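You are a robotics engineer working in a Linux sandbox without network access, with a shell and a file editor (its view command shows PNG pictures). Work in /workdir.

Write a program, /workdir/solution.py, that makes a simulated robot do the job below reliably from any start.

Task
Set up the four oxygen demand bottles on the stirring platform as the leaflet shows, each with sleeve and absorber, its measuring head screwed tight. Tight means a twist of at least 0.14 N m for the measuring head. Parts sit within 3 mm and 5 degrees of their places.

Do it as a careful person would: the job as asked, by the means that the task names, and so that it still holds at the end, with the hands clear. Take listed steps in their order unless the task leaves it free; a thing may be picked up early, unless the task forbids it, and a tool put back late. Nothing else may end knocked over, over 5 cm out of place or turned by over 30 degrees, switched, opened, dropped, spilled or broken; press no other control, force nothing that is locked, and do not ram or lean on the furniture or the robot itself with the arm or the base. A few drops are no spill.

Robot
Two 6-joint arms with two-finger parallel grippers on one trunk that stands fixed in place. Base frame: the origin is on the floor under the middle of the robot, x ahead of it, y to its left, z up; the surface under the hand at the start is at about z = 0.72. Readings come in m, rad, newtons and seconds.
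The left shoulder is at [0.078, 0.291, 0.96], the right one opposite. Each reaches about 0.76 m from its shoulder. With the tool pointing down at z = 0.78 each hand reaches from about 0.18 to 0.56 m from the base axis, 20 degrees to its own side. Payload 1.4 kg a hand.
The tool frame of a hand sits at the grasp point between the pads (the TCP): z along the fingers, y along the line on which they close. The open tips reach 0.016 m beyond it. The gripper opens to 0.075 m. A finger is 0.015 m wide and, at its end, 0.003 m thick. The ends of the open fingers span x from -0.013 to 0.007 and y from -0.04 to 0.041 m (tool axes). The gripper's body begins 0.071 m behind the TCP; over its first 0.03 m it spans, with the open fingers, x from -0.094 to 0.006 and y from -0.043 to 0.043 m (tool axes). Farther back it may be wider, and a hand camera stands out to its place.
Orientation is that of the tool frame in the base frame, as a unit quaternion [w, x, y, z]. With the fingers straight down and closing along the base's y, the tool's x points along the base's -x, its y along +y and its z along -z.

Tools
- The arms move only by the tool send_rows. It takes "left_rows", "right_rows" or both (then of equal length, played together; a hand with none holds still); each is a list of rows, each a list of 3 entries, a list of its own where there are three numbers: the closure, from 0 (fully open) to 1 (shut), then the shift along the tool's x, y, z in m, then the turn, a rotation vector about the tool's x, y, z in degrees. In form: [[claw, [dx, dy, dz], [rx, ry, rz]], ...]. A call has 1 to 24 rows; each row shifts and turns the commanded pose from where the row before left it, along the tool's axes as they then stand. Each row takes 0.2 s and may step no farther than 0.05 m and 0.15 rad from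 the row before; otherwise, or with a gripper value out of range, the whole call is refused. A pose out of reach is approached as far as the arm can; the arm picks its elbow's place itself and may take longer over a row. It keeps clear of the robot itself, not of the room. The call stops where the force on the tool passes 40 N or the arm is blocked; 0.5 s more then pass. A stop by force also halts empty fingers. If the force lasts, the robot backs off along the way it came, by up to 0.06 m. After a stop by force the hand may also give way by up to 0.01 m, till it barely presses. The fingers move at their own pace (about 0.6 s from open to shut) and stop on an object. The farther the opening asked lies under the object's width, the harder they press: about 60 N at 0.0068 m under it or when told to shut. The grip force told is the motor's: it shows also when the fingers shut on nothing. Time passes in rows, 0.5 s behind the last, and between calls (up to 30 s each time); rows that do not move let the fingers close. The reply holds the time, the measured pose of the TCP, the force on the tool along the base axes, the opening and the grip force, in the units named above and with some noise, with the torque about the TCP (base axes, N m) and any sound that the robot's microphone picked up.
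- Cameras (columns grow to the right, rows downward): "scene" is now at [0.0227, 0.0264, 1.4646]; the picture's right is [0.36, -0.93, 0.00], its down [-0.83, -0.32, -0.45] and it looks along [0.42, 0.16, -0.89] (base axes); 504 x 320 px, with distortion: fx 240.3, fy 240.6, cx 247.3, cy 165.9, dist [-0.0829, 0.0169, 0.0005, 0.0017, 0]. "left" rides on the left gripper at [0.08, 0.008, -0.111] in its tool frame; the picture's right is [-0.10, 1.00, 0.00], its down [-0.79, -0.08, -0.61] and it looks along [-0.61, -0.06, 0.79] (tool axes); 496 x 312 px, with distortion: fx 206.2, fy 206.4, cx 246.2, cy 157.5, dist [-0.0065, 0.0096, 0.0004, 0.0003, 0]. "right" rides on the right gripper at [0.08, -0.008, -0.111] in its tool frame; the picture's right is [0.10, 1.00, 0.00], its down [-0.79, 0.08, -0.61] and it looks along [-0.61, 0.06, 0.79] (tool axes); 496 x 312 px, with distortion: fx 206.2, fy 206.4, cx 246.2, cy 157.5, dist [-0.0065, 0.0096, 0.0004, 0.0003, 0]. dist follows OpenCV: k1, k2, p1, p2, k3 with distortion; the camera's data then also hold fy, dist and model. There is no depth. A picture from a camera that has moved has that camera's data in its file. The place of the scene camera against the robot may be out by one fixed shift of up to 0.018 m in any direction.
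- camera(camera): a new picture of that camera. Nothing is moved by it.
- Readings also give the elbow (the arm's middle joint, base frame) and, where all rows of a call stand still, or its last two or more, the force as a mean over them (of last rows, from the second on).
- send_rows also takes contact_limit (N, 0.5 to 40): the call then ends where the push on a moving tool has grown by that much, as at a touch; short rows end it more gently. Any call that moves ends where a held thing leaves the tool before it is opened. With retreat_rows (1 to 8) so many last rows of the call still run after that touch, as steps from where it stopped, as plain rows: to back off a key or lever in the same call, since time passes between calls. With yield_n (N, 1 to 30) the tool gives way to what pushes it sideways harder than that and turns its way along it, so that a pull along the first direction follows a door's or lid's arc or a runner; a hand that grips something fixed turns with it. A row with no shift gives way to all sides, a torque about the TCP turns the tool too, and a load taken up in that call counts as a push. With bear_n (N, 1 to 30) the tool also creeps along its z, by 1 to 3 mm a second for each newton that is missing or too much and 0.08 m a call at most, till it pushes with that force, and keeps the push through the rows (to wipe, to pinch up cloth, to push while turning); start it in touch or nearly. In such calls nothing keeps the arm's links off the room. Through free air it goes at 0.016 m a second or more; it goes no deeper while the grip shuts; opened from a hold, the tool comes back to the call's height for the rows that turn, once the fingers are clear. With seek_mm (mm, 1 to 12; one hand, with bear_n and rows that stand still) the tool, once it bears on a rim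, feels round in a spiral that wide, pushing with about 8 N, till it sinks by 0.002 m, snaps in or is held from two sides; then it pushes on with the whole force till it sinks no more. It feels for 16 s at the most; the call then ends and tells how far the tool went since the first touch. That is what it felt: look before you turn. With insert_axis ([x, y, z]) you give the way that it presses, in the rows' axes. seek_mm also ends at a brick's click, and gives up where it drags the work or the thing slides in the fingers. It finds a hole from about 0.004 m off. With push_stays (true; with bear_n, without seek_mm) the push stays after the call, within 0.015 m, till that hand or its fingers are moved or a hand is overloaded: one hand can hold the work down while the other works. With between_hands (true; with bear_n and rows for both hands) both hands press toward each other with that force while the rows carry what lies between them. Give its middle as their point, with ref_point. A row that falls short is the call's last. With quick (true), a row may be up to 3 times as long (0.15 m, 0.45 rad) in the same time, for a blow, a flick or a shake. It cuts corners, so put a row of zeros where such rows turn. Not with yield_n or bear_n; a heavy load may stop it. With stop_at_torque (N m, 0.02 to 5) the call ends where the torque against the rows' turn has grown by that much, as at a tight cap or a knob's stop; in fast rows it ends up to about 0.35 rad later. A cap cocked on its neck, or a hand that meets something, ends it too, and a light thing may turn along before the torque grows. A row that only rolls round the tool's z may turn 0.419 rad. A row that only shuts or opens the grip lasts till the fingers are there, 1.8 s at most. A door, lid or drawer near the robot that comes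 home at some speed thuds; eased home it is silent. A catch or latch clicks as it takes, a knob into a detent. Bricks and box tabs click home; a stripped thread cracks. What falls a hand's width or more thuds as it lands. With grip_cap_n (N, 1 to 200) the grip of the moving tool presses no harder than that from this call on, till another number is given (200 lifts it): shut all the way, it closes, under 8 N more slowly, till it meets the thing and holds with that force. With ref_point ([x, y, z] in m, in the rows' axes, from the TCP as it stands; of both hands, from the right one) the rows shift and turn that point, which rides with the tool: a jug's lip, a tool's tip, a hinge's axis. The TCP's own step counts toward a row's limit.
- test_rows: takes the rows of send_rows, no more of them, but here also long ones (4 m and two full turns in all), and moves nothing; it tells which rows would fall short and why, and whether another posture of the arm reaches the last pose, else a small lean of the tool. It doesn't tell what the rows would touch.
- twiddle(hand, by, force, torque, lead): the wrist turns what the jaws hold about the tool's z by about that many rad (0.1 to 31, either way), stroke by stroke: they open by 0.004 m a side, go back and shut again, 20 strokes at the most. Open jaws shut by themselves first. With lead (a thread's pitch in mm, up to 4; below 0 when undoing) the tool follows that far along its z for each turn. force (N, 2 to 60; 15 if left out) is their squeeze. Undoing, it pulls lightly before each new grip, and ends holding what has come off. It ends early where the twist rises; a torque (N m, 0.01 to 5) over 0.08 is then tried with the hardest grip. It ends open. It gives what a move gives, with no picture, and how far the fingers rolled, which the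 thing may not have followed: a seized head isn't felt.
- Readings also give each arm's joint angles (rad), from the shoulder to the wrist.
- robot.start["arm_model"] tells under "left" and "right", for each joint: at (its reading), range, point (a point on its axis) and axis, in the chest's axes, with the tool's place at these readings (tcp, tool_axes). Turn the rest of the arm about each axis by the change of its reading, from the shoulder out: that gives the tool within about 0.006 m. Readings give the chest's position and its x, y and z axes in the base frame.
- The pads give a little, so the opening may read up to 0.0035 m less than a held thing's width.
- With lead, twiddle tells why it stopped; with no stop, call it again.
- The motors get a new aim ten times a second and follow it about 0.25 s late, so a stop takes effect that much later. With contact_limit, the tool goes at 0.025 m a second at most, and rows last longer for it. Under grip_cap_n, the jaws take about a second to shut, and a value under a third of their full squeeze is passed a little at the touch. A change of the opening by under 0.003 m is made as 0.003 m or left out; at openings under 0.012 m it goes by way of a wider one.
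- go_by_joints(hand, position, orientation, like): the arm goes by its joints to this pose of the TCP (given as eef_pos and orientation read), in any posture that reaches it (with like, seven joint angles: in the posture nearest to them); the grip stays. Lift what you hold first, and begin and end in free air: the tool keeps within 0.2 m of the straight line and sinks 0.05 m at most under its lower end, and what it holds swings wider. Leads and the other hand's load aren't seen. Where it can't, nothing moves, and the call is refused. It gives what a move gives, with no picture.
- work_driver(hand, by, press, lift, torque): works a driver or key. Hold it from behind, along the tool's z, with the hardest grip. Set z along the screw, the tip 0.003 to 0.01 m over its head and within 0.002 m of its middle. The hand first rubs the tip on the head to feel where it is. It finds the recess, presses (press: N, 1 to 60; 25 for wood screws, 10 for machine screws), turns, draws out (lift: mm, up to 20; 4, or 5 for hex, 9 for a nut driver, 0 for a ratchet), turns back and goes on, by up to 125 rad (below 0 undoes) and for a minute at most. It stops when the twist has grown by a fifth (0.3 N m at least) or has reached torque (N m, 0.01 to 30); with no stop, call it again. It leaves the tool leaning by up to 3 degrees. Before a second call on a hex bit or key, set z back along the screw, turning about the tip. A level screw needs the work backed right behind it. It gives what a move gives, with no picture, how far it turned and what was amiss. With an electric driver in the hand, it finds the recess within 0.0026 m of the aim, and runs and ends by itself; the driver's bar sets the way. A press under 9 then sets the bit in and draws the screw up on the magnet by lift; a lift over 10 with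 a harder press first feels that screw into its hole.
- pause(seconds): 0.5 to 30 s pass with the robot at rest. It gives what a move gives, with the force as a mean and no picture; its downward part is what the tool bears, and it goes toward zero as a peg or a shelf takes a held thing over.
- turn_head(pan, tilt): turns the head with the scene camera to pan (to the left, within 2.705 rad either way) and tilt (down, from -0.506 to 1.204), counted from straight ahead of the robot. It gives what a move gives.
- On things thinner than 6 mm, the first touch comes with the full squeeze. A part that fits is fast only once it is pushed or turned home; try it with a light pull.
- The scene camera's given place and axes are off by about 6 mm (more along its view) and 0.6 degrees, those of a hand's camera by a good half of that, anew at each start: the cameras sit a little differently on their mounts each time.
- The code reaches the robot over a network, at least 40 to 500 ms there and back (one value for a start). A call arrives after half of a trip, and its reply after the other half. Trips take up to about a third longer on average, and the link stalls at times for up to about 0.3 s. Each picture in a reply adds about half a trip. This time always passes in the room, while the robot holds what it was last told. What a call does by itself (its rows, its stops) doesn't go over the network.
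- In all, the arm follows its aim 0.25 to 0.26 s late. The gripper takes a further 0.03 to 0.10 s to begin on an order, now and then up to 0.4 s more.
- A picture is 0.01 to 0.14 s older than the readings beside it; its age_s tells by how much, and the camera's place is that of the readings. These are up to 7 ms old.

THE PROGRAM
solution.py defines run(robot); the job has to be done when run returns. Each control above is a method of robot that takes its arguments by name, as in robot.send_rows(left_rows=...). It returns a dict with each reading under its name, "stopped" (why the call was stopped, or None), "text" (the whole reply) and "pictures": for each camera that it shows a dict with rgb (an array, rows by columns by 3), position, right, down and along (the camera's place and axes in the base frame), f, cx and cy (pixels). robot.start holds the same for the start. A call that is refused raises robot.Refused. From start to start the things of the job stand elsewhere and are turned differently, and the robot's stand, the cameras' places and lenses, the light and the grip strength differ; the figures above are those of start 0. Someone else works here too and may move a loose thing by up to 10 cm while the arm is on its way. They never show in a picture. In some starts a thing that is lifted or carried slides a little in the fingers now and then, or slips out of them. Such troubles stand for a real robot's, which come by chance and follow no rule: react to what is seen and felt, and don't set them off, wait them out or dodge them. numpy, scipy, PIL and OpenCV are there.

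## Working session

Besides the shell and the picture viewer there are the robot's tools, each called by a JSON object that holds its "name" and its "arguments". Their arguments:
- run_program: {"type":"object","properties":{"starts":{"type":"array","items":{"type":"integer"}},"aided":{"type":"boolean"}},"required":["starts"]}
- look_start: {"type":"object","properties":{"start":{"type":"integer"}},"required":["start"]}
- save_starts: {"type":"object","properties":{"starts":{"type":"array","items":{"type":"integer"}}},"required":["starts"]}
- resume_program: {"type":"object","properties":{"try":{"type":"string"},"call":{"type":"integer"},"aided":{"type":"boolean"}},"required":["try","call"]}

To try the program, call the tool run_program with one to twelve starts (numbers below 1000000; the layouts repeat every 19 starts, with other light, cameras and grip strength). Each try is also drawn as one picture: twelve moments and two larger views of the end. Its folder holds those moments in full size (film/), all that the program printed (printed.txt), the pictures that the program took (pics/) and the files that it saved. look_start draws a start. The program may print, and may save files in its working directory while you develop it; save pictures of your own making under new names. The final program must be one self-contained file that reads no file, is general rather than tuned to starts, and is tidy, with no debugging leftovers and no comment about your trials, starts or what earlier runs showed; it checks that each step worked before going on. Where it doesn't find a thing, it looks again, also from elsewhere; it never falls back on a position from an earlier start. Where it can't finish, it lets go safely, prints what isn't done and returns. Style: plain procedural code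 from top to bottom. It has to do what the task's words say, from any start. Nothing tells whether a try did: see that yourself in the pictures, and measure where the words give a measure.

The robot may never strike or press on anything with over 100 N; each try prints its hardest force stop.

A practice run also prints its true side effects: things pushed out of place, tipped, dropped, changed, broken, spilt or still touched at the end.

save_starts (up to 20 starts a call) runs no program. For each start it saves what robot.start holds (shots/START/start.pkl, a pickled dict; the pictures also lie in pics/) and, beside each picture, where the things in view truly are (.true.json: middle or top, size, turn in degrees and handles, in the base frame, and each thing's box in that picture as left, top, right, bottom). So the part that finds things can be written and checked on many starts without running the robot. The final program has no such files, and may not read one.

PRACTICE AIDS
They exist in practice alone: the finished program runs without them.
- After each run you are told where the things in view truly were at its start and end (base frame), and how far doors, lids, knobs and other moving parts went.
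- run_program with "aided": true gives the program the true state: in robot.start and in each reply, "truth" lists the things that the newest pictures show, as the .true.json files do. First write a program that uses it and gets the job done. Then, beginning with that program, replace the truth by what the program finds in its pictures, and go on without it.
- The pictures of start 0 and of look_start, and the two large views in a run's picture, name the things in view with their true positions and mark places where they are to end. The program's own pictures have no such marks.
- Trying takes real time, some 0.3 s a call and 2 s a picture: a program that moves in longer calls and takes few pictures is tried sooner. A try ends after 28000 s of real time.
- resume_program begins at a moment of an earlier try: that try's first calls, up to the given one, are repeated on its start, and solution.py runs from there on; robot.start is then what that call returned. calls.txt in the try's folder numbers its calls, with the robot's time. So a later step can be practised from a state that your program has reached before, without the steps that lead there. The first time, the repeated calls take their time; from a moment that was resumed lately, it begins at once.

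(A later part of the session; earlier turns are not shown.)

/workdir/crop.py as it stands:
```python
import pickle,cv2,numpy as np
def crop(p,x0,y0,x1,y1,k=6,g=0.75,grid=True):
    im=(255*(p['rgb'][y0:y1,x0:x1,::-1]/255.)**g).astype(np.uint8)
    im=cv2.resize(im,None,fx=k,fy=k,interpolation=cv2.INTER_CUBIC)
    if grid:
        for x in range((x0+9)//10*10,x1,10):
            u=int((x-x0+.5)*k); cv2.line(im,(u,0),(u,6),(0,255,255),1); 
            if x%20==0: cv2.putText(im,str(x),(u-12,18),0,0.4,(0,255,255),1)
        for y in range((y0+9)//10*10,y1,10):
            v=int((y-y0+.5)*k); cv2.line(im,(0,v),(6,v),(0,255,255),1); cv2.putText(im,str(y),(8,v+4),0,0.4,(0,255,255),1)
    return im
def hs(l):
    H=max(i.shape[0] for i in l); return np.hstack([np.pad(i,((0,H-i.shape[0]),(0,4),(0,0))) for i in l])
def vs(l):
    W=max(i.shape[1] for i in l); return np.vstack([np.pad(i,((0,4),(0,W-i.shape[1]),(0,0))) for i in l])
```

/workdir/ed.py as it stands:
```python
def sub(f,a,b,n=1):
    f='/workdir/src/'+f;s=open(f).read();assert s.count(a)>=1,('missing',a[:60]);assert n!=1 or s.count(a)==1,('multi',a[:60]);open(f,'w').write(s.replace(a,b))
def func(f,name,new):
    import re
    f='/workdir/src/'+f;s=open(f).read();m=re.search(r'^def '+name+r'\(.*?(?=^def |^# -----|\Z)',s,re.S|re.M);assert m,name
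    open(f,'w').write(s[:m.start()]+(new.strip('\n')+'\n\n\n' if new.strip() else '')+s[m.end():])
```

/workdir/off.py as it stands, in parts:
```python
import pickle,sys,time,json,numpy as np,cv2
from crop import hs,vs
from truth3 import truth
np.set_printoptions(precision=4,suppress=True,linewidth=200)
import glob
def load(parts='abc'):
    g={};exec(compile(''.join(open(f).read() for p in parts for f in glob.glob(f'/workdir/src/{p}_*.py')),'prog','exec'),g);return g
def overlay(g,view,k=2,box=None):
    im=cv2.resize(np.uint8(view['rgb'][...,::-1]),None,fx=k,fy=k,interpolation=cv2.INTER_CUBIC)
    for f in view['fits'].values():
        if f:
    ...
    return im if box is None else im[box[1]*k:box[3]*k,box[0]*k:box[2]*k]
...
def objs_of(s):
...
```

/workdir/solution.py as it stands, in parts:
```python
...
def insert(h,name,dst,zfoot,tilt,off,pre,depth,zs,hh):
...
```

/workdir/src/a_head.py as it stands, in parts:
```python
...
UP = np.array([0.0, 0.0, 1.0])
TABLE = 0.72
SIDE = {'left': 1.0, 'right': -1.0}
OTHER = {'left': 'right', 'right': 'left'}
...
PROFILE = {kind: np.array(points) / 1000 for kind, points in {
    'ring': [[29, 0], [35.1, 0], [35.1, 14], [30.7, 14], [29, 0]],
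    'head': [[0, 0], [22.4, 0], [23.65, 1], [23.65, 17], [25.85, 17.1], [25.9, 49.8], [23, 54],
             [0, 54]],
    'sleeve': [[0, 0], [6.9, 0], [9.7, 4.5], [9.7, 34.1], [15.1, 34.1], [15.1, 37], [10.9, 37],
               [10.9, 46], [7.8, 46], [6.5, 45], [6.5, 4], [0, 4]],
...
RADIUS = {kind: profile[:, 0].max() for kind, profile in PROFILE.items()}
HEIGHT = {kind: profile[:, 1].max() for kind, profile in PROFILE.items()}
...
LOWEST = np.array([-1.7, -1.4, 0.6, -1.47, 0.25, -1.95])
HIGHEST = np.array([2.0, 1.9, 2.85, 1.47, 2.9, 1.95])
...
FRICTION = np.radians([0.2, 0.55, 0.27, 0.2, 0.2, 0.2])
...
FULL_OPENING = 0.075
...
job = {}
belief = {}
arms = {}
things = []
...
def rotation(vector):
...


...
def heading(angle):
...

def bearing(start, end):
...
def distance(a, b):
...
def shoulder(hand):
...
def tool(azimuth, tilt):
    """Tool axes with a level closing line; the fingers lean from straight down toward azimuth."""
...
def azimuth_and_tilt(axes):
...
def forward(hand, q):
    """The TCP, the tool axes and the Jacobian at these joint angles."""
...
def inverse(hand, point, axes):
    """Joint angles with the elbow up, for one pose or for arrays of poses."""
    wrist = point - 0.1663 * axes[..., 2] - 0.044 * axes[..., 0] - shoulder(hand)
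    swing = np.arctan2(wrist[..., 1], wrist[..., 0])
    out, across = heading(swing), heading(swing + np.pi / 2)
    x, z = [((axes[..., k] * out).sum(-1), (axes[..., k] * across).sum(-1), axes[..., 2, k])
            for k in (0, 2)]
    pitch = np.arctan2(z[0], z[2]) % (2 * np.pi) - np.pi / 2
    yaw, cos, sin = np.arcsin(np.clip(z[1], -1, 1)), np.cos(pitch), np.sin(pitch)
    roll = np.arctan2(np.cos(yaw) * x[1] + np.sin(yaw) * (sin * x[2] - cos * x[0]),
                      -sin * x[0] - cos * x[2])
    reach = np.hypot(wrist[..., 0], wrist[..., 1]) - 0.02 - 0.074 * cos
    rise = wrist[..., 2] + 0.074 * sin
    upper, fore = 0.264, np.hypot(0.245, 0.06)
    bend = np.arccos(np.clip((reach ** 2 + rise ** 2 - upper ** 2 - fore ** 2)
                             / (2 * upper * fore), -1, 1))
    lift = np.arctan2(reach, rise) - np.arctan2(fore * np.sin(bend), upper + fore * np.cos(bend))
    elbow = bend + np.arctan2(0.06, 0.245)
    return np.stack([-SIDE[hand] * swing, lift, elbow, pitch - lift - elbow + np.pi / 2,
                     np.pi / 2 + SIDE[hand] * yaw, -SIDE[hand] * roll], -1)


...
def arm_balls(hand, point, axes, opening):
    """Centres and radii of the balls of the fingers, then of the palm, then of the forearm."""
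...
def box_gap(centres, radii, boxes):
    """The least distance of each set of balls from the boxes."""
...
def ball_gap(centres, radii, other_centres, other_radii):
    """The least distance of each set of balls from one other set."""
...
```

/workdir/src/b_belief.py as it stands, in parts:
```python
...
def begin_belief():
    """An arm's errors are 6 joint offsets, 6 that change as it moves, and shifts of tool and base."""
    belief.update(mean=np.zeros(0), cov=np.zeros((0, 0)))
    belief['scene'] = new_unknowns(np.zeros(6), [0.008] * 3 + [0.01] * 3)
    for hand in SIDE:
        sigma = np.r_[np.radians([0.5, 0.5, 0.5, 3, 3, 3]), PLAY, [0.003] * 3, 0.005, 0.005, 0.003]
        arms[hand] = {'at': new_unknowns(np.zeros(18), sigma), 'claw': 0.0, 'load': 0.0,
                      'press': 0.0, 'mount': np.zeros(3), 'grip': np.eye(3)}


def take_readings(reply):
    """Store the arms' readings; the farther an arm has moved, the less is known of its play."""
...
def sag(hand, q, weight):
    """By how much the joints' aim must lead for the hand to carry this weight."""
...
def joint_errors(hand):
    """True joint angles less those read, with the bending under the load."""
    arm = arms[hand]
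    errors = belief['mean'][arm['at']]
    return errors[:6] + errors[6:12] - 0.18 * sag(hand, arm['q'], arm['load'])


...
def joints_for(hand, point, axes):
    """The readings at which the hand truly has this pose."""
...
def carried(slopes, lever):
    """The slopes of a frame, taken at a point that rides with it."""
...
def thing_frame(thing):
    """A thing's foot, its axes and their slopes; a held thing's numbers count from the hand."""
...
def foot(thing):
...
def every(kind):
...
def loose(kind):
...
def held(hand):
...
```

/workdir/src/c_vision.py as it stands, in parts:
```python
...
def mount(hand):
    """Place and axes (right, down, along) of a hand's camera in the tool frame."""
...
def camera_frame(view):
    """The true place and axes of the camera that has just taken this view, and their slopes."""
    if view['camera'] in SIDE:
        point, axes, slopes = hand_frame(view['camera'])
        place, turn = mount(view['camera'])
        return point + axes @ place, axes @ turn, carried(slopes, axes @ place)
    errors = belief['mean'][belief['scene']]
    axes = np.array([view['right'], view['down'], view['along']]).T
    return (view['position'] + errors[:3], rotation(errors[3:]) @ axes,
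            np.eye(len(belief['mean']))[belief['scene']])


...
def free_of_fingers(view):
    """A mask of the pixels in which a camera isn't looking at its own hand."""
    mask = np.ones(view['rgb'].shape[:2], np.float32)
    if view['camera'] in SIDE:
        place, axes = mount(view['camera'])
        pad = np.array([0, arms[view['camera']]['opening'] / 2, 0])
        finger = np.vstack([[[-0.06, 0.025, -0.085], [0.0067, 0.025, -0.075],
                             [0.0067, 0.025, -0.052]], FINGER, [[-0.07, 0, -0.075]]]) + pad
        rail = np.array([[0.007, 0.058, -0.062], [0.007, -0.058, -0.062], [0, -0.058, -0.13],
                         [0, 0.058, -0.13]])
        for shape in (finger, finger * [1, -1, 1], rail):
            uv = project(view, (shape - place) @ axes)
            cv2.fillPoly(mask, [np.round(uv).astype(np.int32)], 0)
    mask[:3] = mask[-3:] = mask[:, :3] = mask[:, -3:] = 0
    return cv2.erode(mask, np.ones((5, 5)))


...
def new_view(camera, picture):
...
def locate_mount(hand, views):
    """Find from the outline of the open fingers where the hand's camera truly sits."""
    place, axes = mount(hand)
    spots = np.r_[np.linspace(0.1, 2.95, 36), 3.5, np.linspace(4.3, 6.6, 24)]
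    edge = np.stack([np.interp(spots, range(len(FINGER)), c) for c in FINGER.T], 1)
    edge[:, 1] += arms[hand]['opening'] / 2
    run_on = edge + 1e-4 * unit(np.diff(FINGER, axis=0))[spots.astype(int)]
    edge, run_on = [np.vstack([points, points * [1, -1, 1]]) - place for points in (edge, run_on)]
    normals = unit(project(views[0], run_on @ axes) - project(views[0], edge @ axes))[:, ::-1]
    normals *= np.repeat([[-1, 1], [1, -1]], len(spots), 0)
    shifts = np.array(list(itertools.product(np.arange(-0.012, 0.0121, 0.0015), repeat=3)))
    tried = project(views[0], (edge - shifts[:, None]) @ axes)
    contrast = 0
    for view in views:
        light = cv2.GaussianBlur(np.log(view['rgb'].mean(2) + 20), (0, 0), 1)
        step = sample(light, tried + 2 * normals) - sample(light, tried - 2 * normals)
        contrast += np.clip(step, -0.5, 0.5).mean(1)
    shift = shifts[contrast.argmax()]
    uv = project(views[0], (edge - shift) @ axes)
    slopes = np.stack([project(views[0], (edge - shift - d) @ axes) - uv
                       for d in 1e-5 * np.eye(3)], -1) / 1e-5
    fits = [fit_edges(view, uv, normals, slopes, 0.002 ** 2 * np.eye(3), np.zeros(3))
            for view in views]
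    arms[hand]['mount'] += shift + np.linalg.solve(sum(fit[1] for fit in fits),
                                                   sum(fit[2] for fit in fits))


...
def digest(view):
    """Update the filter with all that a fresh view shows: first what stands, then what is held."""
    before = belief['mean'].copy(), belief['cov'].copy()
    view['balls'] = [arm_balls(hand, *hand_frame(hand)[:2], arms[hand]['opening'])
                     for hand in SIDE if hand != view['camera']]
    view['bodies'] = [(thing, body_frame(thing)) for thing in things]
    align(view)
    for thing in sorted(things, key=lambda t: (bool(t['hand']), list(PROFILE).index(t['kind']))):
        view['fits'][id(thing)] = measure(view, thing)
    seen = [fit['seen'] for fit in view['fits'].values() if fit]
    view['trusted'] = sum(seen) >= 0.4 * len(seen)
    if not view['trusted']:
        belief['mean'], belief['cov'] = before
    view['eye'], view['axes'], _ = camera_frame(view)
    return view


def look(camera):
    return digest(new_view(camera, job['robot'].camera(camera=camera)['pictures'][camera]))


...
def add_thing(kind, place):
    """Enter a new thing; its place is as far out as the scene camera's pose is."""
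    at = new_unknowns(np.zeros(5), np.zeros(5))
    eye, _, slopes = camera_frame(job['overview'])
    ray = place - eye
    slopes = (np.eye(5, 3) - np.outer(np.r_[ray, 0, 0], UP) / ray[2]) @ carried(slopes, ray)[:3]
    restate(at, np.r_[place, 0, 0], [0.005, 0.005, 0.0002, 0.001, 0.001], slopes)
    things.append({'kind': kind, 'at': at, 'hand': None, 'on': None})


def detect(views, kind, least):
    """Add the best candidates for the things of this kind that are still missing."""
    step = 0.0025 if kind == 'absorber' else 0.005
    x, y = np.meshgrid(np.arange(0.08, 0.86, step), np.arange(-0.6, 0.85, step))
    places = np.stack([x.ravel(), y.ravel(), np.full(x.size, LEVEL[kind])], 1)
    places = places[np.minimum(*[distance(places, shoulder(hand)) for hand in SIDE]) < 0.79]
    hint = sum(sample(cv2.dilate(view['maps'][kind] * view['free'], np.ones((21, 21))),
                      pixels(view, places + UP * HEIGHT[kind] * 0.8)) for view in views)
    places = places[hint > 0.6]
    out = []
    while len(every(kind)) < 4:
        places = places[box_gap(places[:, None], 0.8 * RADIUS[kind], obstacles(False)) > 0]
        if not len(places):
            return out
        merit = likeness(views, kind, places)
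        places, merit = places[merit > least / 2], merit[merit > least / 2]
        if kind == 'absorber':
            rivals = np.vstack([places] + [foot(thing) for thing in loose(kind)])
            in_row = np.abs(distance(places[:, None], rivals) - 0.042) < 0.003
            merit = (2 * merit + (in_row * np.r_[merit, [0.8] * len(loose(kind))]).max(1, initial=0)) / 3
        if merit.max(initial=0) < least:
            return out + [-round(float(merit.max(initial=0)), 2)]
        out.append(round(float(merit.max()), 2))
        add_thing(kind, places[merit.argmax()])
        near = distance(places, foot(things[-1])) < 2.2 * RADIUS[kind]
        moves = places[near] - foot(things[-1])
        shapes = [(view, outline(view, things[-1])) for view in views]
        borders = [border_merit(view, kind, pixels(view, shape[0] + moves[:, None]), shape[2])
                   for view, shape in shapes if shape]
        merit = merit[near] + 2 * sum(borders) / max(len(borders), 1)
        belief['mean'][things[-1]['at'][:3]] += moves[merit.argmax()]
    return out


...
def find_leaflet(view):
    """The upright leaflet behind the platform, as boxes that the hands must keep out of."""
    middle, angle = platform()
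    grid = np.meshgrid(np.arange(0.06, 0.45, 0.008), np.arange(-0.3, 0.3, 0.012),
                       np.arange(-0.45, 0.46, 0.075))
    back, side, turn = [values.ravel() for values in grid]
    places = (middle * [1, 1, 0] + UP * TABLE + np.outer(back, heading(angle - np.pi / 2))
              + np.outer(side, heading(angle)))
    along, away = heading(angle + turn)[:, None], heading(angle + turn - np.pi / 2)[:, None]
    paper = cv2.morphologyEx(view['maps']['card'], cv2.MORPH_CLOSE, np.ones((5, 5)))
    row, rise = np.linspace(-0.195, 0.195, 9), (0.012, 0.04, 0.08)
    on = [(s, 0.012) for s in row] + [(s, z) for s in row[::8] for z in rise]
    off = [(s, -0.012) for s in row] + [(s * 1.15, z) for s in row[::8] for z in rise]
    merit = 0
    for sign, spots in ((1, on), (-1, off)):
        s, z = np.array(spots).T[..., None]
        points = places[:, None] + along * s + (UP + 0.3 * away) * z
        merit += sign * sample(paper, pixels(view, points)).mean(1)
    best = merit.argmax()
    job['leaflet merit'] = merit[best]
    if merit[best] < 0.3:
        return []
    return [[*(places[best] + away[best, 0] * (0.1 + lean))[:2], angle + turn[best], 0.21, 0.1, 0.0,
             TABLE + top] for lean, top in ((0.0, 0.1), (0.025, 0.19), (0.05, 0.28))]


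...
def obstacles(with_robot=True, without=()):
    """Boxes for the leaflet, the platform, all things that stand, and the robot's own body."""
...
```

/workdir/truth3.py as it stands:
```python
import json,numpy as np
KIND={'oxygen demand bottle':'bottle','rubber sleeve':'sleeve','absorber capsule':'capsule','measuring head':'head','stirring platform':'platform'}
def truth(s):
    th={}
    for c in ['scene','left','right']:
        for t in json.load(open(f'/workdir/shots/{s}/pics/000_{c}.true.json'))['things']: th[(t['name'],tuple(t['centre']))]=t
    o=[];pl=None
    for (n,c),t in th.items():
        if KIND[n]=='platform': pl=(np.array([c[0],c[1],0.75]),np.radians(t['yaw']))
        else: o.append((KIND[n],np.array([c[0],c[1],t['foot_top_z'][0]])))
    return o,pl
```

View /workdir/start0/pics/000_scene.png

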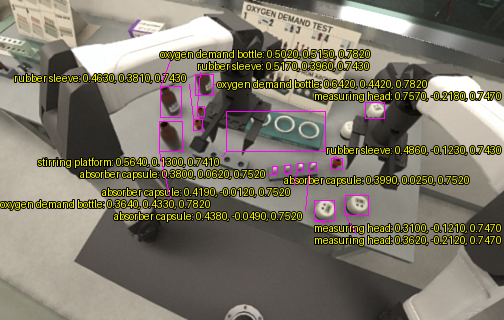

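```bash
cd /workdir && cat > t24.py <<'E'
from off import *
ims=[]
for s in range(19):
    o=objs_of(s);im=np.full((300,380,3),255,np.uint8);k=300
    def uv(p): return (int(230-p[1]*k),int(275-p[0]*k))
    cv2.rectangle(im,uv((0.155,0.43)),uv((-0.1,-0.43)),(200,200,200),-1)
    for sd in(1,-1):
        for r in(0.5,0.7): cv2.circle(im,uv((0.06,0.3*sd)),int(r*k),(220,220,255) if sd>0 else (220,255,220),1)
    cnt={}
    for kind,p in o:
        cnt[kind]=cnt.get(kind,0)+1
        r,c={'bottle':(.027,(0,60,120)),'sleeve':(.015,(0,0,255)),'capsule':(.006,(255,0,0)),'head':(.026,(90,90,90)),'ring':(.035,(150,150,0))}[kind]
        cv2.circle(im,uv(p),int(r*k+.5),c,1 if kind=='ring' else -1)
    cv2.putText(im,f"{s} "+' '.join(f'{a[0]}{b}' for a,b in cnt.items() if b<4),(3,14),0,0.5,(0,0,0),1);ims.append(im)
cv2.imwrite('v/lay.png',vs([hs(ims[i:i+4]) for i in range(0,19,4)]))
E
python3 t24.py; cat runs/019_start190/calls.txt | head -8; ls runs/019_start190; cat e16.py
```

```text
1 4.5 s send_rows
2 9.6 s send_rows
3 11.3 s turn_head
4 11.7 s camera
5 13.5 s turn_head
6 13.9 s camera
7 17.0 s send_rows
8 17.4 s camera
calls.txt
data.pkl
film
film.png
pics
printed.txt
solution.py
def run(robot):
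    for h in SIDE: CAL[h]=CAL[h]*0
    init(robot)
    def gj(h,P,A):
        q=Rot.from_matrix(A).as_quat();r=note(robot.go_by_joints(hand=h,position=list(P),orientation=[q[3],*q[:3]]));ARM[h]['cmd']=(np.array(P),A)
        print('gj',h,np.degrees(ik(h,*ARM[h]['cmd'])-ARM[h]['q']).round(2),r['time_s'])
    gj('right',[0.1,-0.54,1.03],tool(-1.4,0.15))
    h='left';gj(h,[0.33,0.3,1.0],tool(0,0.2))
    q0=ik(h,*ARM[h]['cmd']);E=[]
    for s in(1,-1,1,-1):
        play(h,[q0+s*0.06*k/4 for k in(1,2,3,4)]);play(h,[q0+s*0.06*k/6 for k in(5,4,3,2,1,0)]);E.append(np.degrees(q0-ARM[h]['q']))
    print(np.round(E,2))
    P0,A0=ARM[h]['cmd'];first=1
    for y in(0.0,0.15,0.3,0.42,0.52):
        out=[]
        for z in(0.74,0.77,0.80,0.84,0.9,1.0):
            A=tool(0,0);P=np.array([0.33,y,z]);rows=[[0,(A0.T@(P-P0)).tolist(),np.degrees(vr(A0.T@A)).tolist()]]+[[0,[0.012,0,0],[0,0,0]]]*23
            r=robot.test_rows(left_rows=rows);t=r['text']
            if first: print(r);first=0
            import re
            m=re.search(r'row[s]? (\d+)[^\n]*',t);out.append((z,round(0.33-0.012*(int(m.group(1))-1),3),m.group(0)[-60:]) if m else (z,None))
        print(y,out)
    note(robot.turn_head(pan=0,tilt=1.2));snap('scene');gj(h,[0.33,0.3,1.0],tool(1.3,0.0));snap(h);save()
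```

View /workdir/v/lay.png

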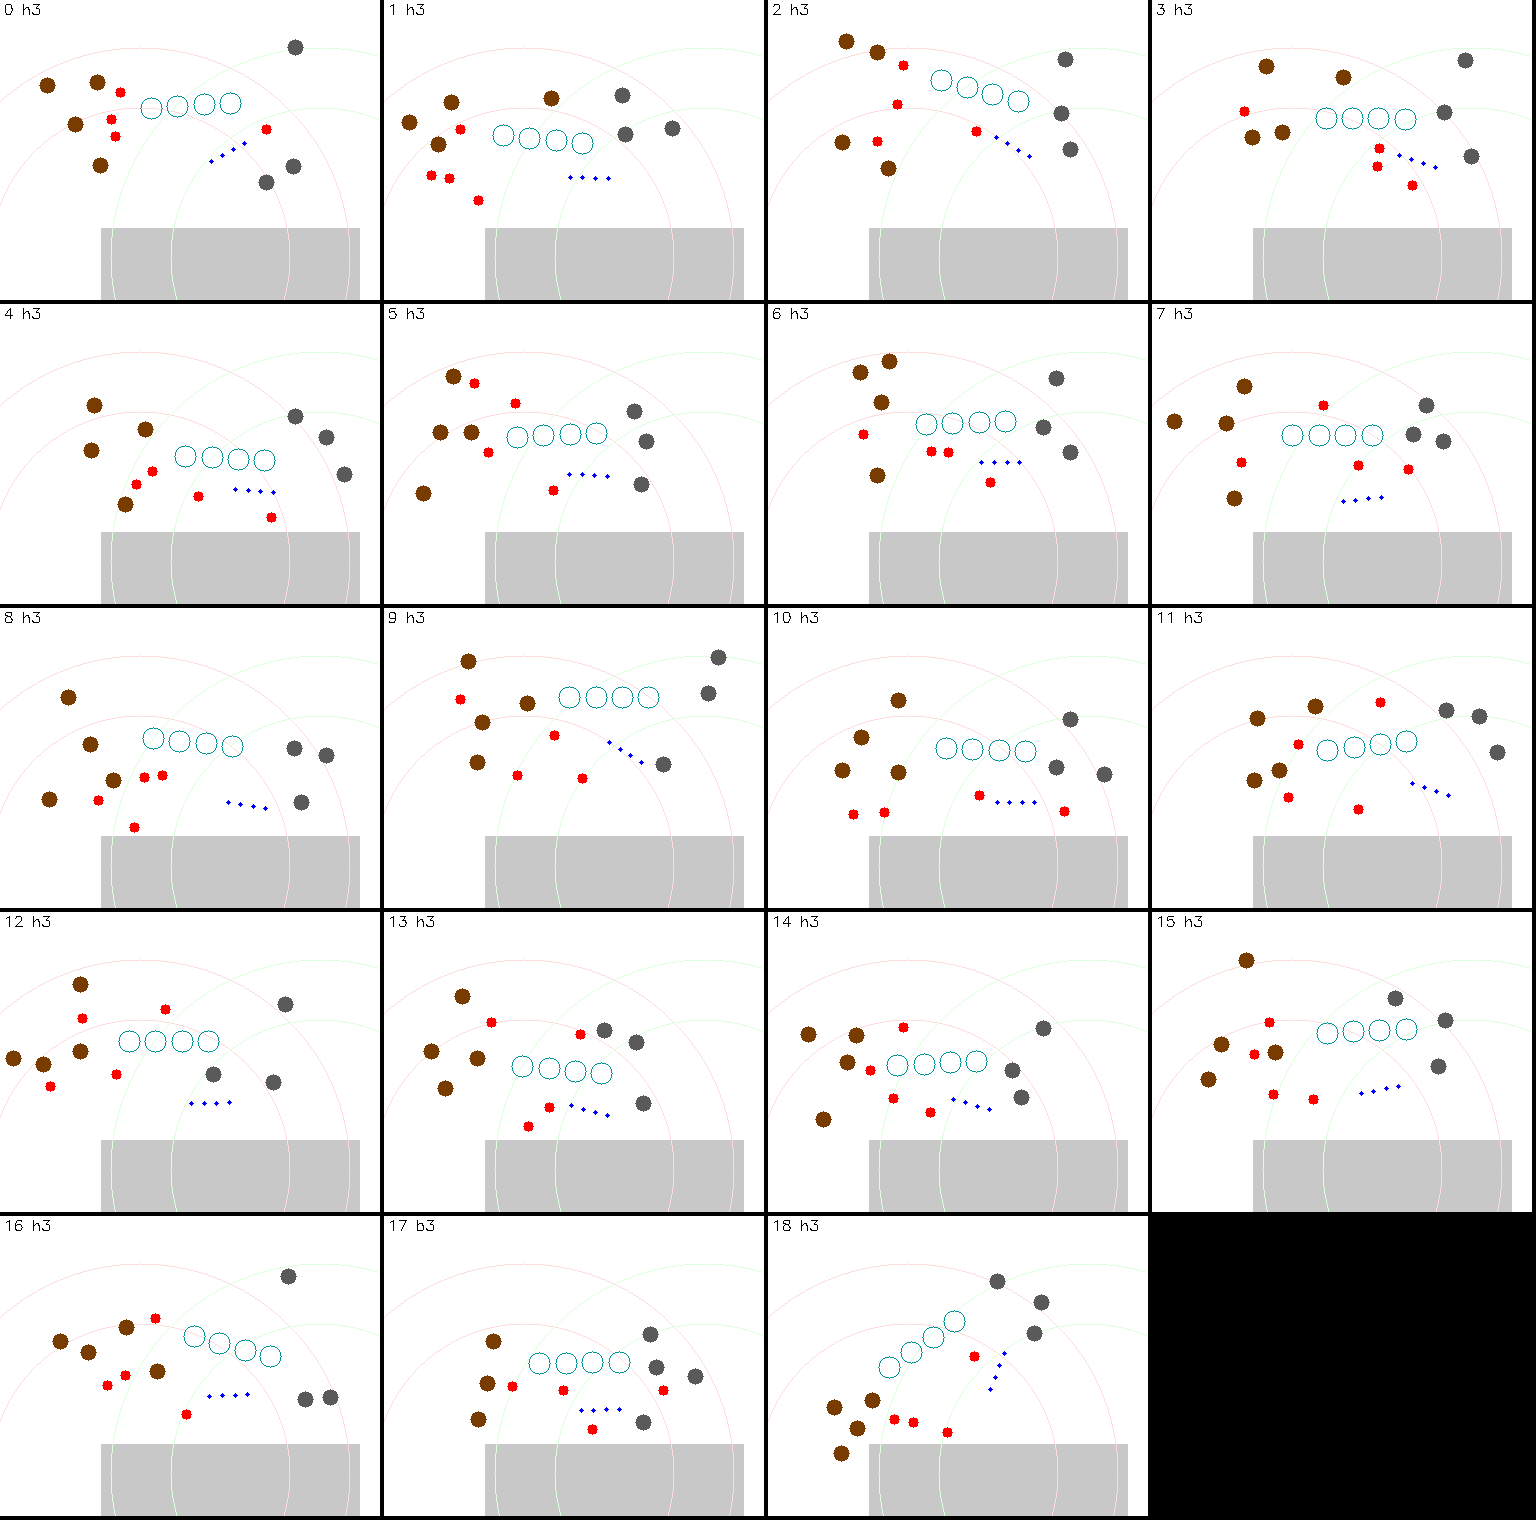

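```bash
cd /workdir && cat t18.py; grep -h ">>" runs/01*/printed.txt | cut -c1-420 | sort | uniq -c | sort -rn | head -12; tail -32 runs/017_start3/printed.txt | cut -c1-170; ls runs/019_start190/pics | head -4
```

```text
from geo import *;from truth3 import truth
import sys
D=np.radians
def search(h1,h2,c,posts,stroke=3):
    az,tl,z,sh=[a.ravel() for a in np.meshgrid(D(np.arange(-120,121,6)),D([66,70,74,78,82]),[.795,.805,.815,.825],[0.008])]
    A=tool(az,tl);P=np.c_[np.tile(c[:2],(len(z),1)),z]-A[...,2]*sh[:,None];ok=within(ik(h1,P,A))>0;az,tl,z,A,P=az[ok],tl[ok],z[ok],A[ok],P[ok]
    if not len(z): return (-99,)
    X,r=balls(h1,P,A,0.062);g1=np.minimum(np.minimum(gap(X,r,posts),gap(X[:,28:],r[28:],[[*c[:2],.026,.921]])),(X[...,2]-r).min(1)-FLOOR)
    azs=D(np.arange(-150,151,8));bb=(-99,)
    for t2 in D(np.arange(0,91,10)):
        A2=tool(azs,t2);P2=np.r_[c[:2],.908]-A2[...,2]*0.005;X2,r2=balls(h2,P2,A2,0.056);g2=np.where(within(ik(h2,P2,A2))>0,gap(X2,r2,posts),-1);ok2=g2>0
        if ok2.sum()<=stroke: continue
        for k in np.argsort(-g1):
            if g1[k]*1e3<=max(bb[0],0): break
            g=g2.copy();g[ok2]=np.minimum(g[ok2],(np.linalg.norm(X2[ok2][:,:,None]-X[k],axis=-1)-r2[:,None]-r).min((1,2)))
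            m=np.minimum(np.lib.stride_tricks.sliding_window_view(g,stroke+1).min(1),g1[k]);j=m.argmax()
            if m[j]*1e3>bb[0]: bb=(round(m[j]*1e3),*np.degrees([az[k],tl[k]]).round(),z[k],*np.degrees([azs[j],t2]).round())
    return bb
FLOOR=0.742
for s in range(19):
    o,pl=truth(s);u=np.array([np.cos(pl[1]),np.sin(pl[1]),0]);u*=np.sign(u[1]);R=[pl[0]+u*x*.088 for x in(-1.5,-.5,.5,1.5)];out=[]
    for i,c in enumerate(R):
        posts=[[*(pl[0]+u*x)[:2],.055,.762] for x in np.linspace(-.135,.135,7)]
        for j,b in enumerate(R):
            if j!=i: posts+=[[*b[:2],.028,.84],[*b[:2],.026,.921] if j>i else [*b[:2],.016,.893]]
        best=[' '.join(f'{x:g}' for x in search(h1,h2,c,posts)) for h1,h2 in[('left','right'),('right','left')]]
        out.append(f"{np.hypot(*(c-base('left'))[:2]):.2f}/{np.hypot(*(c-base('right'))[:2]):.2f} L[{best[0]}] R[{best[1]}]".replace('0.','.'))
    print(s,' | '.join(out))
      6    >> ['stopped in row 7 (right hand): the arm was blocked; the commanded pose is now the measured one']
      3    >> ['stopped in row 8 (right hand): the arm was blocked; the commanded pose is now the measured one']
      2    >> ['stopped in row 6 (right hand): the arm was blocked; the commanded pose is now the measured one']
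      2    >> ['stopped in row 4 (right hand): the arm was blocked; the commanded pose is now the measured one']
      1    >> ['stopped in row 8 (right hand): the arm was blocked (hand on something outside); the commanded pose is now the measured one']
      1    >> ['stopped in row 5 (right hand): the arm was blocked; the commanded pose is now the measured one']
      1    >> ['stopped in row 12 (right hand): the arm was blocked; the commanded pose is now the measured one']
      1    >> ['right hand out of reach, approached as far as the arm can: row 24 (row 24: joint 4 at its end (1 is at the shoulder); short by 0.021 m and 0.035 rad)']
      1    >> ['left hand out of reach, approached as far as the arm can: row 15 (row 15: joint 4 at its end (1 is at the shoulder); short by 0.009 m and 0.035 rad)']
hold l # 15 P [0.5122 0.0963 0.823 ] F [-3.1, 1.0, 0.9] T [0.22, -0.15, 0.07] mine [-2.67  0.4 ] op 0.055 51.7
start 15 T -0.05 0.07 e [-0.3 -0. ] [0.3 0.7] -125.0 154.0 [1]
0 62 17 T 0.26 -0.1 e [0.9 1.7] [0.4 0.7] -125.0 152.0 [1]
0 58 19 T 0.24 -0.11 e [0.8 1.6] [0.4 0.7] -125.0 148.0 [1]
0 54 21 T 0.3 -0.19 e [1.  1.8] [0.4 0.7] -125.0 145.0 [1]
0 50 23 T 0.32 -0.28 e [1.3 2. ] [0.6 1. ] -125.0 141.0 [1]
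0 46 25 T 0.27 -0.28 e [1.1 2. ] [0.6 0.9] -125.0 137.0 [1]
0 42 27 T 0.94 -0.78 e [3.2 4.4] [0.8 1. ] -125.0 136.0 [1]
1 62 35 T 0.78 -0.68 e [1.7 3.4] [0.6 0.9] -125.0 136.0 [1]
1 58 37 T 1.2 -0.94 e [3.6 5.4] [1.1 1.4] -126.0 137.0 [0]
1 54 39 T 1.62 -1.48 e [4.5 7. ] [1.2 1.5] -126.0 136.0 [1]
1 50 41 T 1.5 -1.33 e [4.1 6.8] [1.6 1.3] -130.0 136.0 [1]
1 46 43 T 1.42 -1.28 e [4.1 6.5] [1.9 1.3] -132.0 136.0 [1]
1 42 45 T 1.36 -1.2 e [3.7 6.2] [2.4 1. ] -136.0 136.0 [1]
2 62 57 T 1.09 -1.03 e [3.8 3.1] [1.4 0.8] -136.0 137.0 [1]
2 58 59 T 1.48 -1.28 e [6.  5.5] [1.6 1.3] -137.0 136.0 [2]
2 54 61 T 1.62 -1.33 e [5.3 6.6] [1.6 1.4] -139.0 136.0 [3]
2 50 63 T 1.25 -1.12 e [3.9 6. ] [1.8 1.5] -139.0 136.0 [3]
2 46 65 T 1.49 -1.27 e [4.5 6.8] [1.9 1.8] -139.0 136.0 [3]
2 42 67 T 1.62 -1.45 e [4.8 7.5] [1.8 2.1] -140.0 136.0 [4]
3 62 76 T 1.06 -0.95 e [4.2 2.1] [1.2 1.5] -139.0 136.0 [3]
3 58 78 T 1.63 -1.37 e [6.8 4.8] [1.3 2.1] -140.0 136.0 [3]
3 54 80 T 1.14 -1.12 e [4.8 5. ] [1.4 2.2] -140.0 136.0 [4]
3 50 82 T 1.32 -1.19 e [5.2 6.1] [1.4 2.2] -140.0 136.0 [4]
3 46 84 T 0.72 -0.46 e [4.1 4.7] [1.4 1.9] -145.0 136.0 [5]
3 42 86 T 0.89 -0.74 e [3.4 3.6] [1.5 0.9] -149.0 136.0 [5]
000_left.json
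000_left.png
000_right.json
000_right.png
```

```bash
cd /workdir && python3 - <<'E'
from ed import *
sub('a_head.py','''    """Joint angles with the elbow up, for one pose or for arrays of poses."""''','''    """Joint angles with the elbow up, for one pose or arrays of poses; a far pose is drawn in."""''')
sub('a_head.py','''    upper, fore = 0.264, np.hypot(0.245, 0.06)
    bend = np.arccos(np.clip((reach ** 2 + rise ** 2 - upper ** 2 - fore ** 2)
                             / (2 * upper * fore), -1, 1))
    lift = np.arctan2(reach, rise) - np.arctan2(fore * np.sin(bend), upper + fore * np.cos(bend))
    elbow = bend + np.arctan2(0.06, 0.245)
''','''    upper, fore, crank = 0.264, np.hypot(0.245, 0.06), np.arctan2(0.06, 0.245)
    bend = np.arccos(np.clip((reach ** 2 + rise ** 2 - upper ** 2 - fore ** 2) / (2 * upper * fore),
                             -1, np.cos(LOWEST[2] - crank)))
    lift = np.arctan2(reach, rise) - np.arctan2(fore * np.sin(bend), upper + fore * np.cos(bend))
    elbow = bend + crank
''')
sub('b_belief.py',"""'claw': 0.0, 'load': 0.0,
                      'press': 0.0, 'mount': np.zeros(3), 'grip': np.eye(3)}""","""'claw': 0.0, 'load': 0.0,
                      'borne': 0.0, 'bias': np.zeros(6), 'parked': False}""")
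sub('b_belief.py',"sag(hand, arm['q'], arm['load'])","sag(hand, arm['q'], arm['borne'])")
func('c_vision.py','mount','''
def picture_axes(picture):
    left, _, right = np.linalg.svd(np.array([picture['right'], picture['down'], picture['along']]).T)
    return left @ right
''')
sub('c_vision.py',"place, turn = mount(view['camera'])","place, turn = arms[view['camera']]['mount']")
sub('c_vision.py',"""    axes = np.array([view['right'], view['down'], view['along']]).T
    return (view['position'] + errors[:3], rotation(errors[3:]) @ axes,""","""    return (view['position'] + errors[:3], rotation(errors[3:]) @ picture_axes(view),""")
sub('c_vision.py',"place, axes = mount(view['camera'])","place, axes = arms[view['camera']]['mount']")
sub('c_vision.py',"place, axes = mount(hand)","place, axes = arms[hand]['mount']")
sub('c_vision.py',"""    arms[hand]['mount'] += shift + np.linalg.solve(sum(fit[1] for fit in fits),
                                                   sum(fit[2] for fit in fits))""","""    shift = shift + np.linalg.solve(sum(fit[1] for fit in fits), sum(fit[2] for fit in fits))
    arms[hand]['mount'] = place + shift, axes""")
sub('c_vision.py',"""    out = []
    while""","""    while""")
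sub('c_vision.py',"""        if not len(places):
            return out
""","""        if not len(places):
            return
""")
sub('c_vision.py',"""            return out + [-round(float(merit.max(initial=0)), 2)]
        out.append(round(float(merit.max()), 2))
""","""            return
""")
sub('c_vision.py',"""moves[merit.argmax()]
    return out
""","""moves[merit.argmax()]
""")
sub('c_vision.py',"""    job['leaflet merit'] = merit[best]
""","")
sub('c_vision.py',"""    things.append({'kind': kind, 'at': at, 'hand': None, 'on': None})""","""    things.append({'kind': kind, 'at': at, 'hand': None, 'on': None, 'seen': 0, 'missed': 0})""")
sub('c_vision.py',"""        belief['mean'], belief['cov'] = before
""","""        belief['mean'], belief['cov'] = before
    for thing in things * view['trusted']:
        fit = view['fits'][id(thing)]
        if fit and fit['seen']:
            thing.update(seen=thing['seen'] + 1, missed=0)
        elif fit and fit['share'] > 0.6 and fit['count'] > 20:
            thing['missed'] += 1
""")
sub('c_vision.py',"""def look(camera):
    return digest(new_view(camera, job['robot'].camera(camera=camera)['pictures'][camera]))
""","""def photograph(camera):
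    return new_view(camera, job['robot'].camera(camera=camera)['pictures'][camera])


def look(camera):
    return digest(photograph(camera))


def shows(view, thing):
    fit = view['fits'].get(id(thing))
    return bool(view['trusted'] and fit and fit['seen'])
""")
E
cat > src/d_motion.py <<'E'
# ---------------------------------------------------------------- moving

def play(hand, aims, **options):
    """Send the hand through these aims for its joints; False if it didn't get through."""
    arm = arms[hand]
    path, rows = [arm['aim']], []
    for aim in aims:
        move = forward(hand, aim)[2] @ (aim - path[-1])
        count = max(np.linalg.norm(move[:3]) / 0.04, np.linalg.norm(move[3:]) / 0.13,
                    np.abs(aim - path[-1]).max() / 0.12)
        path += list(np.linspace(path[-1], aim, int(count) + 2)[1:])
    poses = [forward(hand, aim)[:2] for aim in path]
    for (start, axes), (end, end_axes) in zip(poses, poses[1:]):
        turn = Rotation.from_matrix(axes.T @ end_axes).as_rotvec(degrees=True)
        rows.append([float(arm['claw']), ((end - start) @ axes).tolist(), turn.tolist()])
    for first in range(0, len(rows), 24):
        reply = job['robot'].send_rows(**{hand + '_rows': rows[first:first + 24]}, **options)
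        take_readings(reply)
        arm.update(aim=path[:first + 25][-1], parked=False)
        if reply['stopped'] or 'short by' in reply['text']:
            arm['aim'] = arm['q']
            return False
    return True


def spare_lead(hand):
    """By how much the aim leads the joints, beyond what the sag takes."""
    arm = arms[hand]
    return arm['aim'] - arm['q'] - sag(hand, arm['q'], arm['borne'])


def follow(hand, goals, press=0.0):
    """Lead the joints through these angles: each aim runs ahead by the friction and by the sag."""
    arm = arms[hand]
    last, aims = arm['q'], []
    lead = np.clip(spare_lead(hand) - arm['bias'], -FRICTION, FRICTION)
    weights = np.linspace(arm['borne'], arm['load'] - press, min(len(goals), 3) + 1)
    for i, goal in enumerate(goals):
        lead = np.clip(lead + (goal - last) * FRICTION / 0.002, -FRICTION, FRICTION)
        aims.append(goal + lead + arm['bias'] + sag(hand, goal, weights[:i + 2][-1]))
        last = goal
    arm['borne'] = weights[-1]
    return play(hand, aims)


def line(hand, point, axes, step=0.012, press=0.0):
    start, start_axes, _ = hand_frame(hand)
    turn = Rotation.from_matrix(start_axes.T @ axes).as_rotvec()
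    count = max(np.linalg.norm(point - start) / step, np.linalg.norm(turn) / 0.08)
    shares = np.linspace(0, 1, int(count) + 3)[1:, None]
    turned = start_axes @ Rotation.from_rotvec(shares * turn).as_matrix()
    return follow(hand, joints_for(hand, start + shares * (point - start), turned), press)


def lift(hand, rise, step=0.012, press=0.0):
    point, axes, _ = hand_frame(hand)
    return line(hand, point + UP * rise, axes, step, press)


def settle(hand, point, axes, lever=(0, 0, 0), aside=0.0007, above=0.002):
    """Trim the hand, by the wrist where that will do, till the lever's end is where it belongs."""
    arm = arms[hand]
    for _ in range(10):
        now, now_axes, _ = hand_frame(hand)
        error = point + axes @ lever - now - now_axes @ lever
        if np.hypot(*error[:2]) < aside and abs(error[2]) < above or np.abs(error).max() > 0.025:
            break
        whole = joints_for(hand, point, axes) - arm['q']
        slopes = carried(forward(hand, arm['q'])[2], now_axes @ lever)
        step = np.r_[0, 0, 0, np.linalg.solve(slopes[:2, 3:5], error[:2]), 0]
        if abs(error[2] - slopes[2] @ step) > above or np.abs(step - whole)[3:].max() > 0.02:
            step = whole * (np.abs(whole) > [0.002, 0.002, 0.002, 0, 0, 0])
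        lead = np.clip(spare_lead(hand) - arm['bias'], -FRICTION, FRICTION)
        change = 0.8 * (step + FRICTION * np.sign(step) - lead) * (np.abs(step) > 0.0012)
        if not change.any():
            break
        play(hand, [arm['aim'] + change / 2, arm['aim'] + change])
    lead = spare_lead(hand)
    arm['bias'] = np.clip(lead - np.clip(lead, -FRICTION, FRICTION), -0.02, 0.02)
    return np.linalg.norm(error) < 0.004 + above


def set_claw(hand, closure, **options):
    arms[hand]['claw'] = closure
    play(hand, [arms[hand]['aim']], **options)


def gap_of(closure):
    return FULL_OPENING * (1 - closure)


def cargo_balls(hand):
    """Balls that cover what the hand holds, in the tool frame."""
    thing = held(hand)
    if not thing:
        return np.zeros((0, 3)), np.zeros(0)
    (point, axes, _), (place, frame, _) = hand_frame(hand), thing_frame(thing)
    radius, height = RADIUS[thing['kind']], HEIGHT[thing['kind']]
    centres = place + np.outer(np.linspace(0.5 * radius, height - 0.5 * radius, 5), frame[:, 2])
    return (centres - point) @ axes, np.full(5, 1.12 * radius)


def swept_balls(hand, points, axes):
    centres, radii = arm_balls(hand, points, axes, arms[hand]['opening'])
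    cargo, sizes = cargo_balls(hand)
    cargo = points[..., None, :] + cargo @ np.swapaxes(axes, -1, -2)
    return np.concatenate([centres, cargo], -2), np.r_[radii, sizes]


def balls_now(hand):
    return swept_balls(hand, *hand_frame(hand)[:2])


def to_polar(hand, point, axes):
    """Reach, swing and height about the shoulder, the tool's turn from the swing, and its tilt."""
    azimuth, tilt = azimuth_and_tilt(axes)
    swing = bearing(shoulder(hand), point)
    return np.array([distance(shoulder(hand), point), swing, point[2],
                     (azimuth - swing + np.pi) % (2 * np.pi) - np.pi, tilt])


def from_polar(hand, polar):
    reach, swing, height, turn, tilt = np.moveaxis(np.asarray(polar, float), -1, 0)
    points = shoulder(hand) * [1, 1, 0] + heading(swing) * reach[..., None] + UP * height[..., None]
    return points, tool(swing + turn, tilt)


def route(hand, corners):
    """Joint angles along these polar corners, and by how much they miss the clearance wanted."""
    path = [corners[0]]
    for corner in corners[1:]:
        count = np.abs((corner - path[-1]) / [0.03, 0.075, 0.025, 0.1, 0.07]).max()
        path += list(np.linspace(path[-1], corner, int(np.ceil(count)) + 1)[1:])
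    joints = np.clip(joints_for(hand, *from_polar(hand, path + path[-1:])), LOWEST, HIGHEST)
    poses = [true_pose(hand, q)[:2] for q in joints]
    centres, radii = swept_balls(hand, *[np.array(part) for part in zip(*poses)])
    clutter = TABLE + (0.115 if len(loose('bottle')) else 0.05)
    gaps = np.stack([box_gap(centres, radii, obstacles()),
                     ball_gap(centres, radii, *balls_now(OTHER[hand])) - 0.015,
                     (centres[..., 2] - radii).min(-1) - clutter], 1)
    wanted = 0.025
    for end in (0, -1):
        away = distance(centres[:, 0], centres[end, 0])[:, None]
        wanted = np.minimum(wanted, gaps[end] - 0.002 + np.maximum(away - 0.01, 0) * [0.3, 0.3, 1.5])
    return joints[1:], np.maximum(wanted - gaps, 0).max(0) @ [1, 1, 0.2]


def travel(hand, point, axes):
    """Rise, cross over and come down to a pose, along the lowest way that is clear."""
    start, end = to_polar(hand, *hand_frame(hand)[:2]), to_polar(hand, point, axes)
    lowest, best = min(start[2], end[2]), (None, np.inf)
    for extra, inner in itertools.product(np.arange(0, 1.12 - lowest, 0.025), (1.0, 0.3)):
        up, down = start.copy(), end.copy()
        up[2], down[2] = max(start[2], lowest + extra), max(end[2], lowest + extra)
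        drawn_in = [np.r_[min(inner, up[0], down[0]), corner[1], max(up[2], down[2]), corner[3:]]
                    for corner in (up, down) if inner < 1]
        joints, lack = route(hand, [start, up, *drawn_in, down, end])
        if lack < best[1] - 0.001:
            best = joints, lack
        if best[1] <= 0.001:
            break
    arms[hand]['bias'] = arms[hand]['bias'] * 0.5
    return follow(hand, best[0]) and np.linalg.norm(hand_frame(hand)[0] - point) < 0.03


def park(hand):
    """Bring a hand beside the robot, out of the other hand's way and out of the scene picture."""
    if not arms[hand]['parked']:
        travel(hand, *from_polar(hand, [0.24, 1.4 * SIDE[hand], 1.03, 0, 0.15]))
        arms[hand]['parked'] = True


E
python3 - <<'E'
import sys;sys.path.insert(0,'/workdir')
from ed import *
func('b_belief.py','hand_frame','''
def true_pose(hand, q):
    """The true TCP, tool axes and Jacobian at these readings."""
    point, axes, jacobian = forward(hand, q + joint_errors(hand))
    errors = belief['mean'][arms[hand]['at']]
    return point + axes @ errors[12:15] + errors[15:], axes, jacobian


def hand_frame(hand):
    """The true TCP and tool axes, and how they shift and turn with each unknown of the filter."""
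    point, axes, jacobian = true_pose(hand, arms[hand]['q'])
    slopes = np.zeros((6, len(belief['mean'])))
    slopes[:, arms[hand]['at']] = np.hstack([jacobian, jacobian, np.eye(6, 3) @ axes, np.eye(6, 3)])
    return point, axes, slopes
''')
E
cat > src/f_survey.py <<'E'
# ---------------------------------------------------------------- looking around

def wake_up(robot):
    """Clear the scene camera's view and find where the hands' cameras sit."""
    job.update(robot=robot, random=np.random.default_rng(0), leaflet=[])
    things.clear()
    begin_belief()
    take_readings(robot.start)
    first = {}
    for hand, arm in arms.items():
        picture = robot.start['pictures'][hand]
        point, axes, _ = forward(hand, arm['q'])
        arm['mount'] = (picture['position'] - point) @ axes, axes.T @ picture_axes(picture)
        first[hand] = new_view(hand, picture)
    for hand, arm in arms.items():
        point, axes = from_polar(hand, [0.24, 1.4 * SIDE[hand], 1.03, 0, 0.15])
        orientation = np.roll(Rotation.from_matrix(axes).as_quat(), 1)
        take_readings(robot.go_by_joints(hand=hand, position=point.tolist(),
                                         orientation=orientation.tolist()))
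        arm.update(aim=inverse(hand, point, axes), parked=True)
        locate_mount(hand, [first[hand], photograph(hand)])
    take_readings(robot.turn_head(pan=0.2, tilt=1.03))


def sweep_bench(hand, poses):
    """Take pictures with a hand's camera from these polar poses, given as for the left hand."""
    park(OTHER[hand])
    views = []
    for pose in poses:
        travel(hand, *from_polar(hand, np.multiply(pose, [1, SIDE[hand], 1, SIDE[hand], 1])))
        views.append(look(hand))
    park(hand)
    return [view for view in views if view['trusted']]


def complete():
    return all(len(every(kind)) == 4 for kind in PROFILE)


def survey():
    """Map the bench: first from the head, then with each hand, which also gauges the arms."""
    view = job['overview'] = look('scene')
    detect([view], 'ring', 0.3)
    if len(every('ring')) == 4:
        job['leaflet'] = find_leaflet(view)
    for kind in ('head', 'sleeve', 'bottle'):
        detect([view], kind, 0.35)
    views = [digest(view)]
    views += sweep_bench('left', [(0.26, 0.6, 1.02, 0, 0.25), (0.26, -0.3, 1.0, 0, 0.25),
                                  (0.4, -0.7, 0.97, 0.7, 0.3), (0.36, 0.1, 0.97, -0.6, 0.6)])
    views += sweep_bench('right', [(0.26, 0, 1.02, 0, 0.25), (0.3, -0.7, 1.0, 0, 0.25),
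                                   (0.42, -0.9, 0.97, 0.7, 0.3), (0.36, -0.2, 0.97, -0.6, 0.6)])
    for kind in PROFILE:
        detect(views, kind, 0.25)
    return views


E
cat > dev.py <<'E'


# ================================================================ practice wrapper
import pickle, time, traceback, os
np.set_printoptions(precision=4, suppress=True, linewidth=200)
DEV = {'log': [], 'truth': None}


class Tap:
    def __init__(self, robot):
        self.robot, self.start, self.Refused = robot, robot.start, robot.Refused

    def __getattr__(self, name):
        def call(**kw):
            r = getattr(self.robot, name)(**kw)
            if r.get('truth') is not None:
                DEV['truth'] = r['truth']
            slim = dict(r, pictures={c: {k: v for k, v in p.items() if k != 'rgb'} for c, p in (r.get('pictures') or {}).items()})
            DEV['log'].append((name, {k: v for k, v in kw.items() if 'rows' not in k}, slim))
            if r.get('stopped') or 'short by' in r['text'] or 'sound' in r['text'] or 'heard' in r['text']:
                say('>>', [l[:200] for l in r['text'].split('\n') if not any(l.startswith(k) for k in ['time_s', 'left_', 'right_', 'chest', 'head pan', 'taken', 'stops so']) and 'allow a turn' not in l])
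            return r
        return call


def say(*a):
    DEV.setdefault('out', open('dev.txt', 'w'))
    print('#%d' % len(DEV['log']), *a, file=DEV['out'], flush=True)


def state():
    return {'belief': belief, 'arms': arms, 'things': things, 'job': {k: v for k, v in job.items() if k not in ('robot', 'overview')},
            'overview': {k: v for k, v in job.get('overview', {}).items() if k not in ('maps', 'rgb', 'free', 'fits', 'bodies')}}


def spy(name, after):
    inner = globals()[name]

    def outer(*a, **k):
        r = inner(*a, **k)
        after(r, *a, **k)
        return r
    globals()[name] = outer


def tag(t):
    return t['kind'][0] + str(int(t['at'][0] - 42) // 5)


def told(v, _):
    say('look', v['camera'], 'ok' if v['trusted'] else 'UNTRUSTED', ' '.join((tag(t) if f['seen'] else tag(t).upper()) + '!' * int(f['surprise'] > 16) + '*' * bool(t['hand']) for t in things if (f := v['fits'].get(id(t)))))
    DEV.setdefault('fits', {})[len(DEV['log'])] = {tag(t): {k: (np.float32(x) if k == 'uv' else x) for k, x in f.items()} for t in things if (f := v['fits'].get(id(t)))}


spy('digest', told)
spy('add_thing', lambda r, kind, place: say('new', tag(things[-1]), place))
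real_run = globals().get('run')


def run(robot):
    t0 = time.process_time()
    try:
        dev_main(Tap(robot))
    except Exception:
        print(traceback.format_exc()[-700:])
    finally:
        pickle.dump({'log': DEV['log'], 'fits': DEV.get('fits'), 'start': robot.start, 'state': state()}, open('data.pkl', 'wb'))
        print('calls', len(DEV['log']), 'cpu', round(time.process_time() - t0))


def dev_main(robot):
    real_run(robot)
E
cat > e17.py <<'E'
def dev_main(robot):
    wake_up(robot);survey()
    print({k:len(every(k)) for k in PROFILE if len(every(k))<4},[(tag(t),t['seen'],t['missed']) for t in things if t['missed']])
    tr=[]
    for n,k,r in DEV['log']:
        for t in r.get('truth') or []:
            if t['centre'] not in [x['centre'] for x in tr]: tr.append(t)
    e=[min((foot(t)[:2]-x['centre'][:2] for x in tr),key=np.linalg.norm) for t in things if t['kind']!='ring'];m=np.median(e,0)
    print((m*1e3).round(),[(tag(t),(d*1e3).round().tolist()) for t,d in zip([t for t in things if t['kind']!='ring'],e-m) if np.linalg.norm(d)>0.004])
E
cat src/*.py dev.py e17.py > solution.py; python3 -c "import solution"
```

```text
(no output)
```

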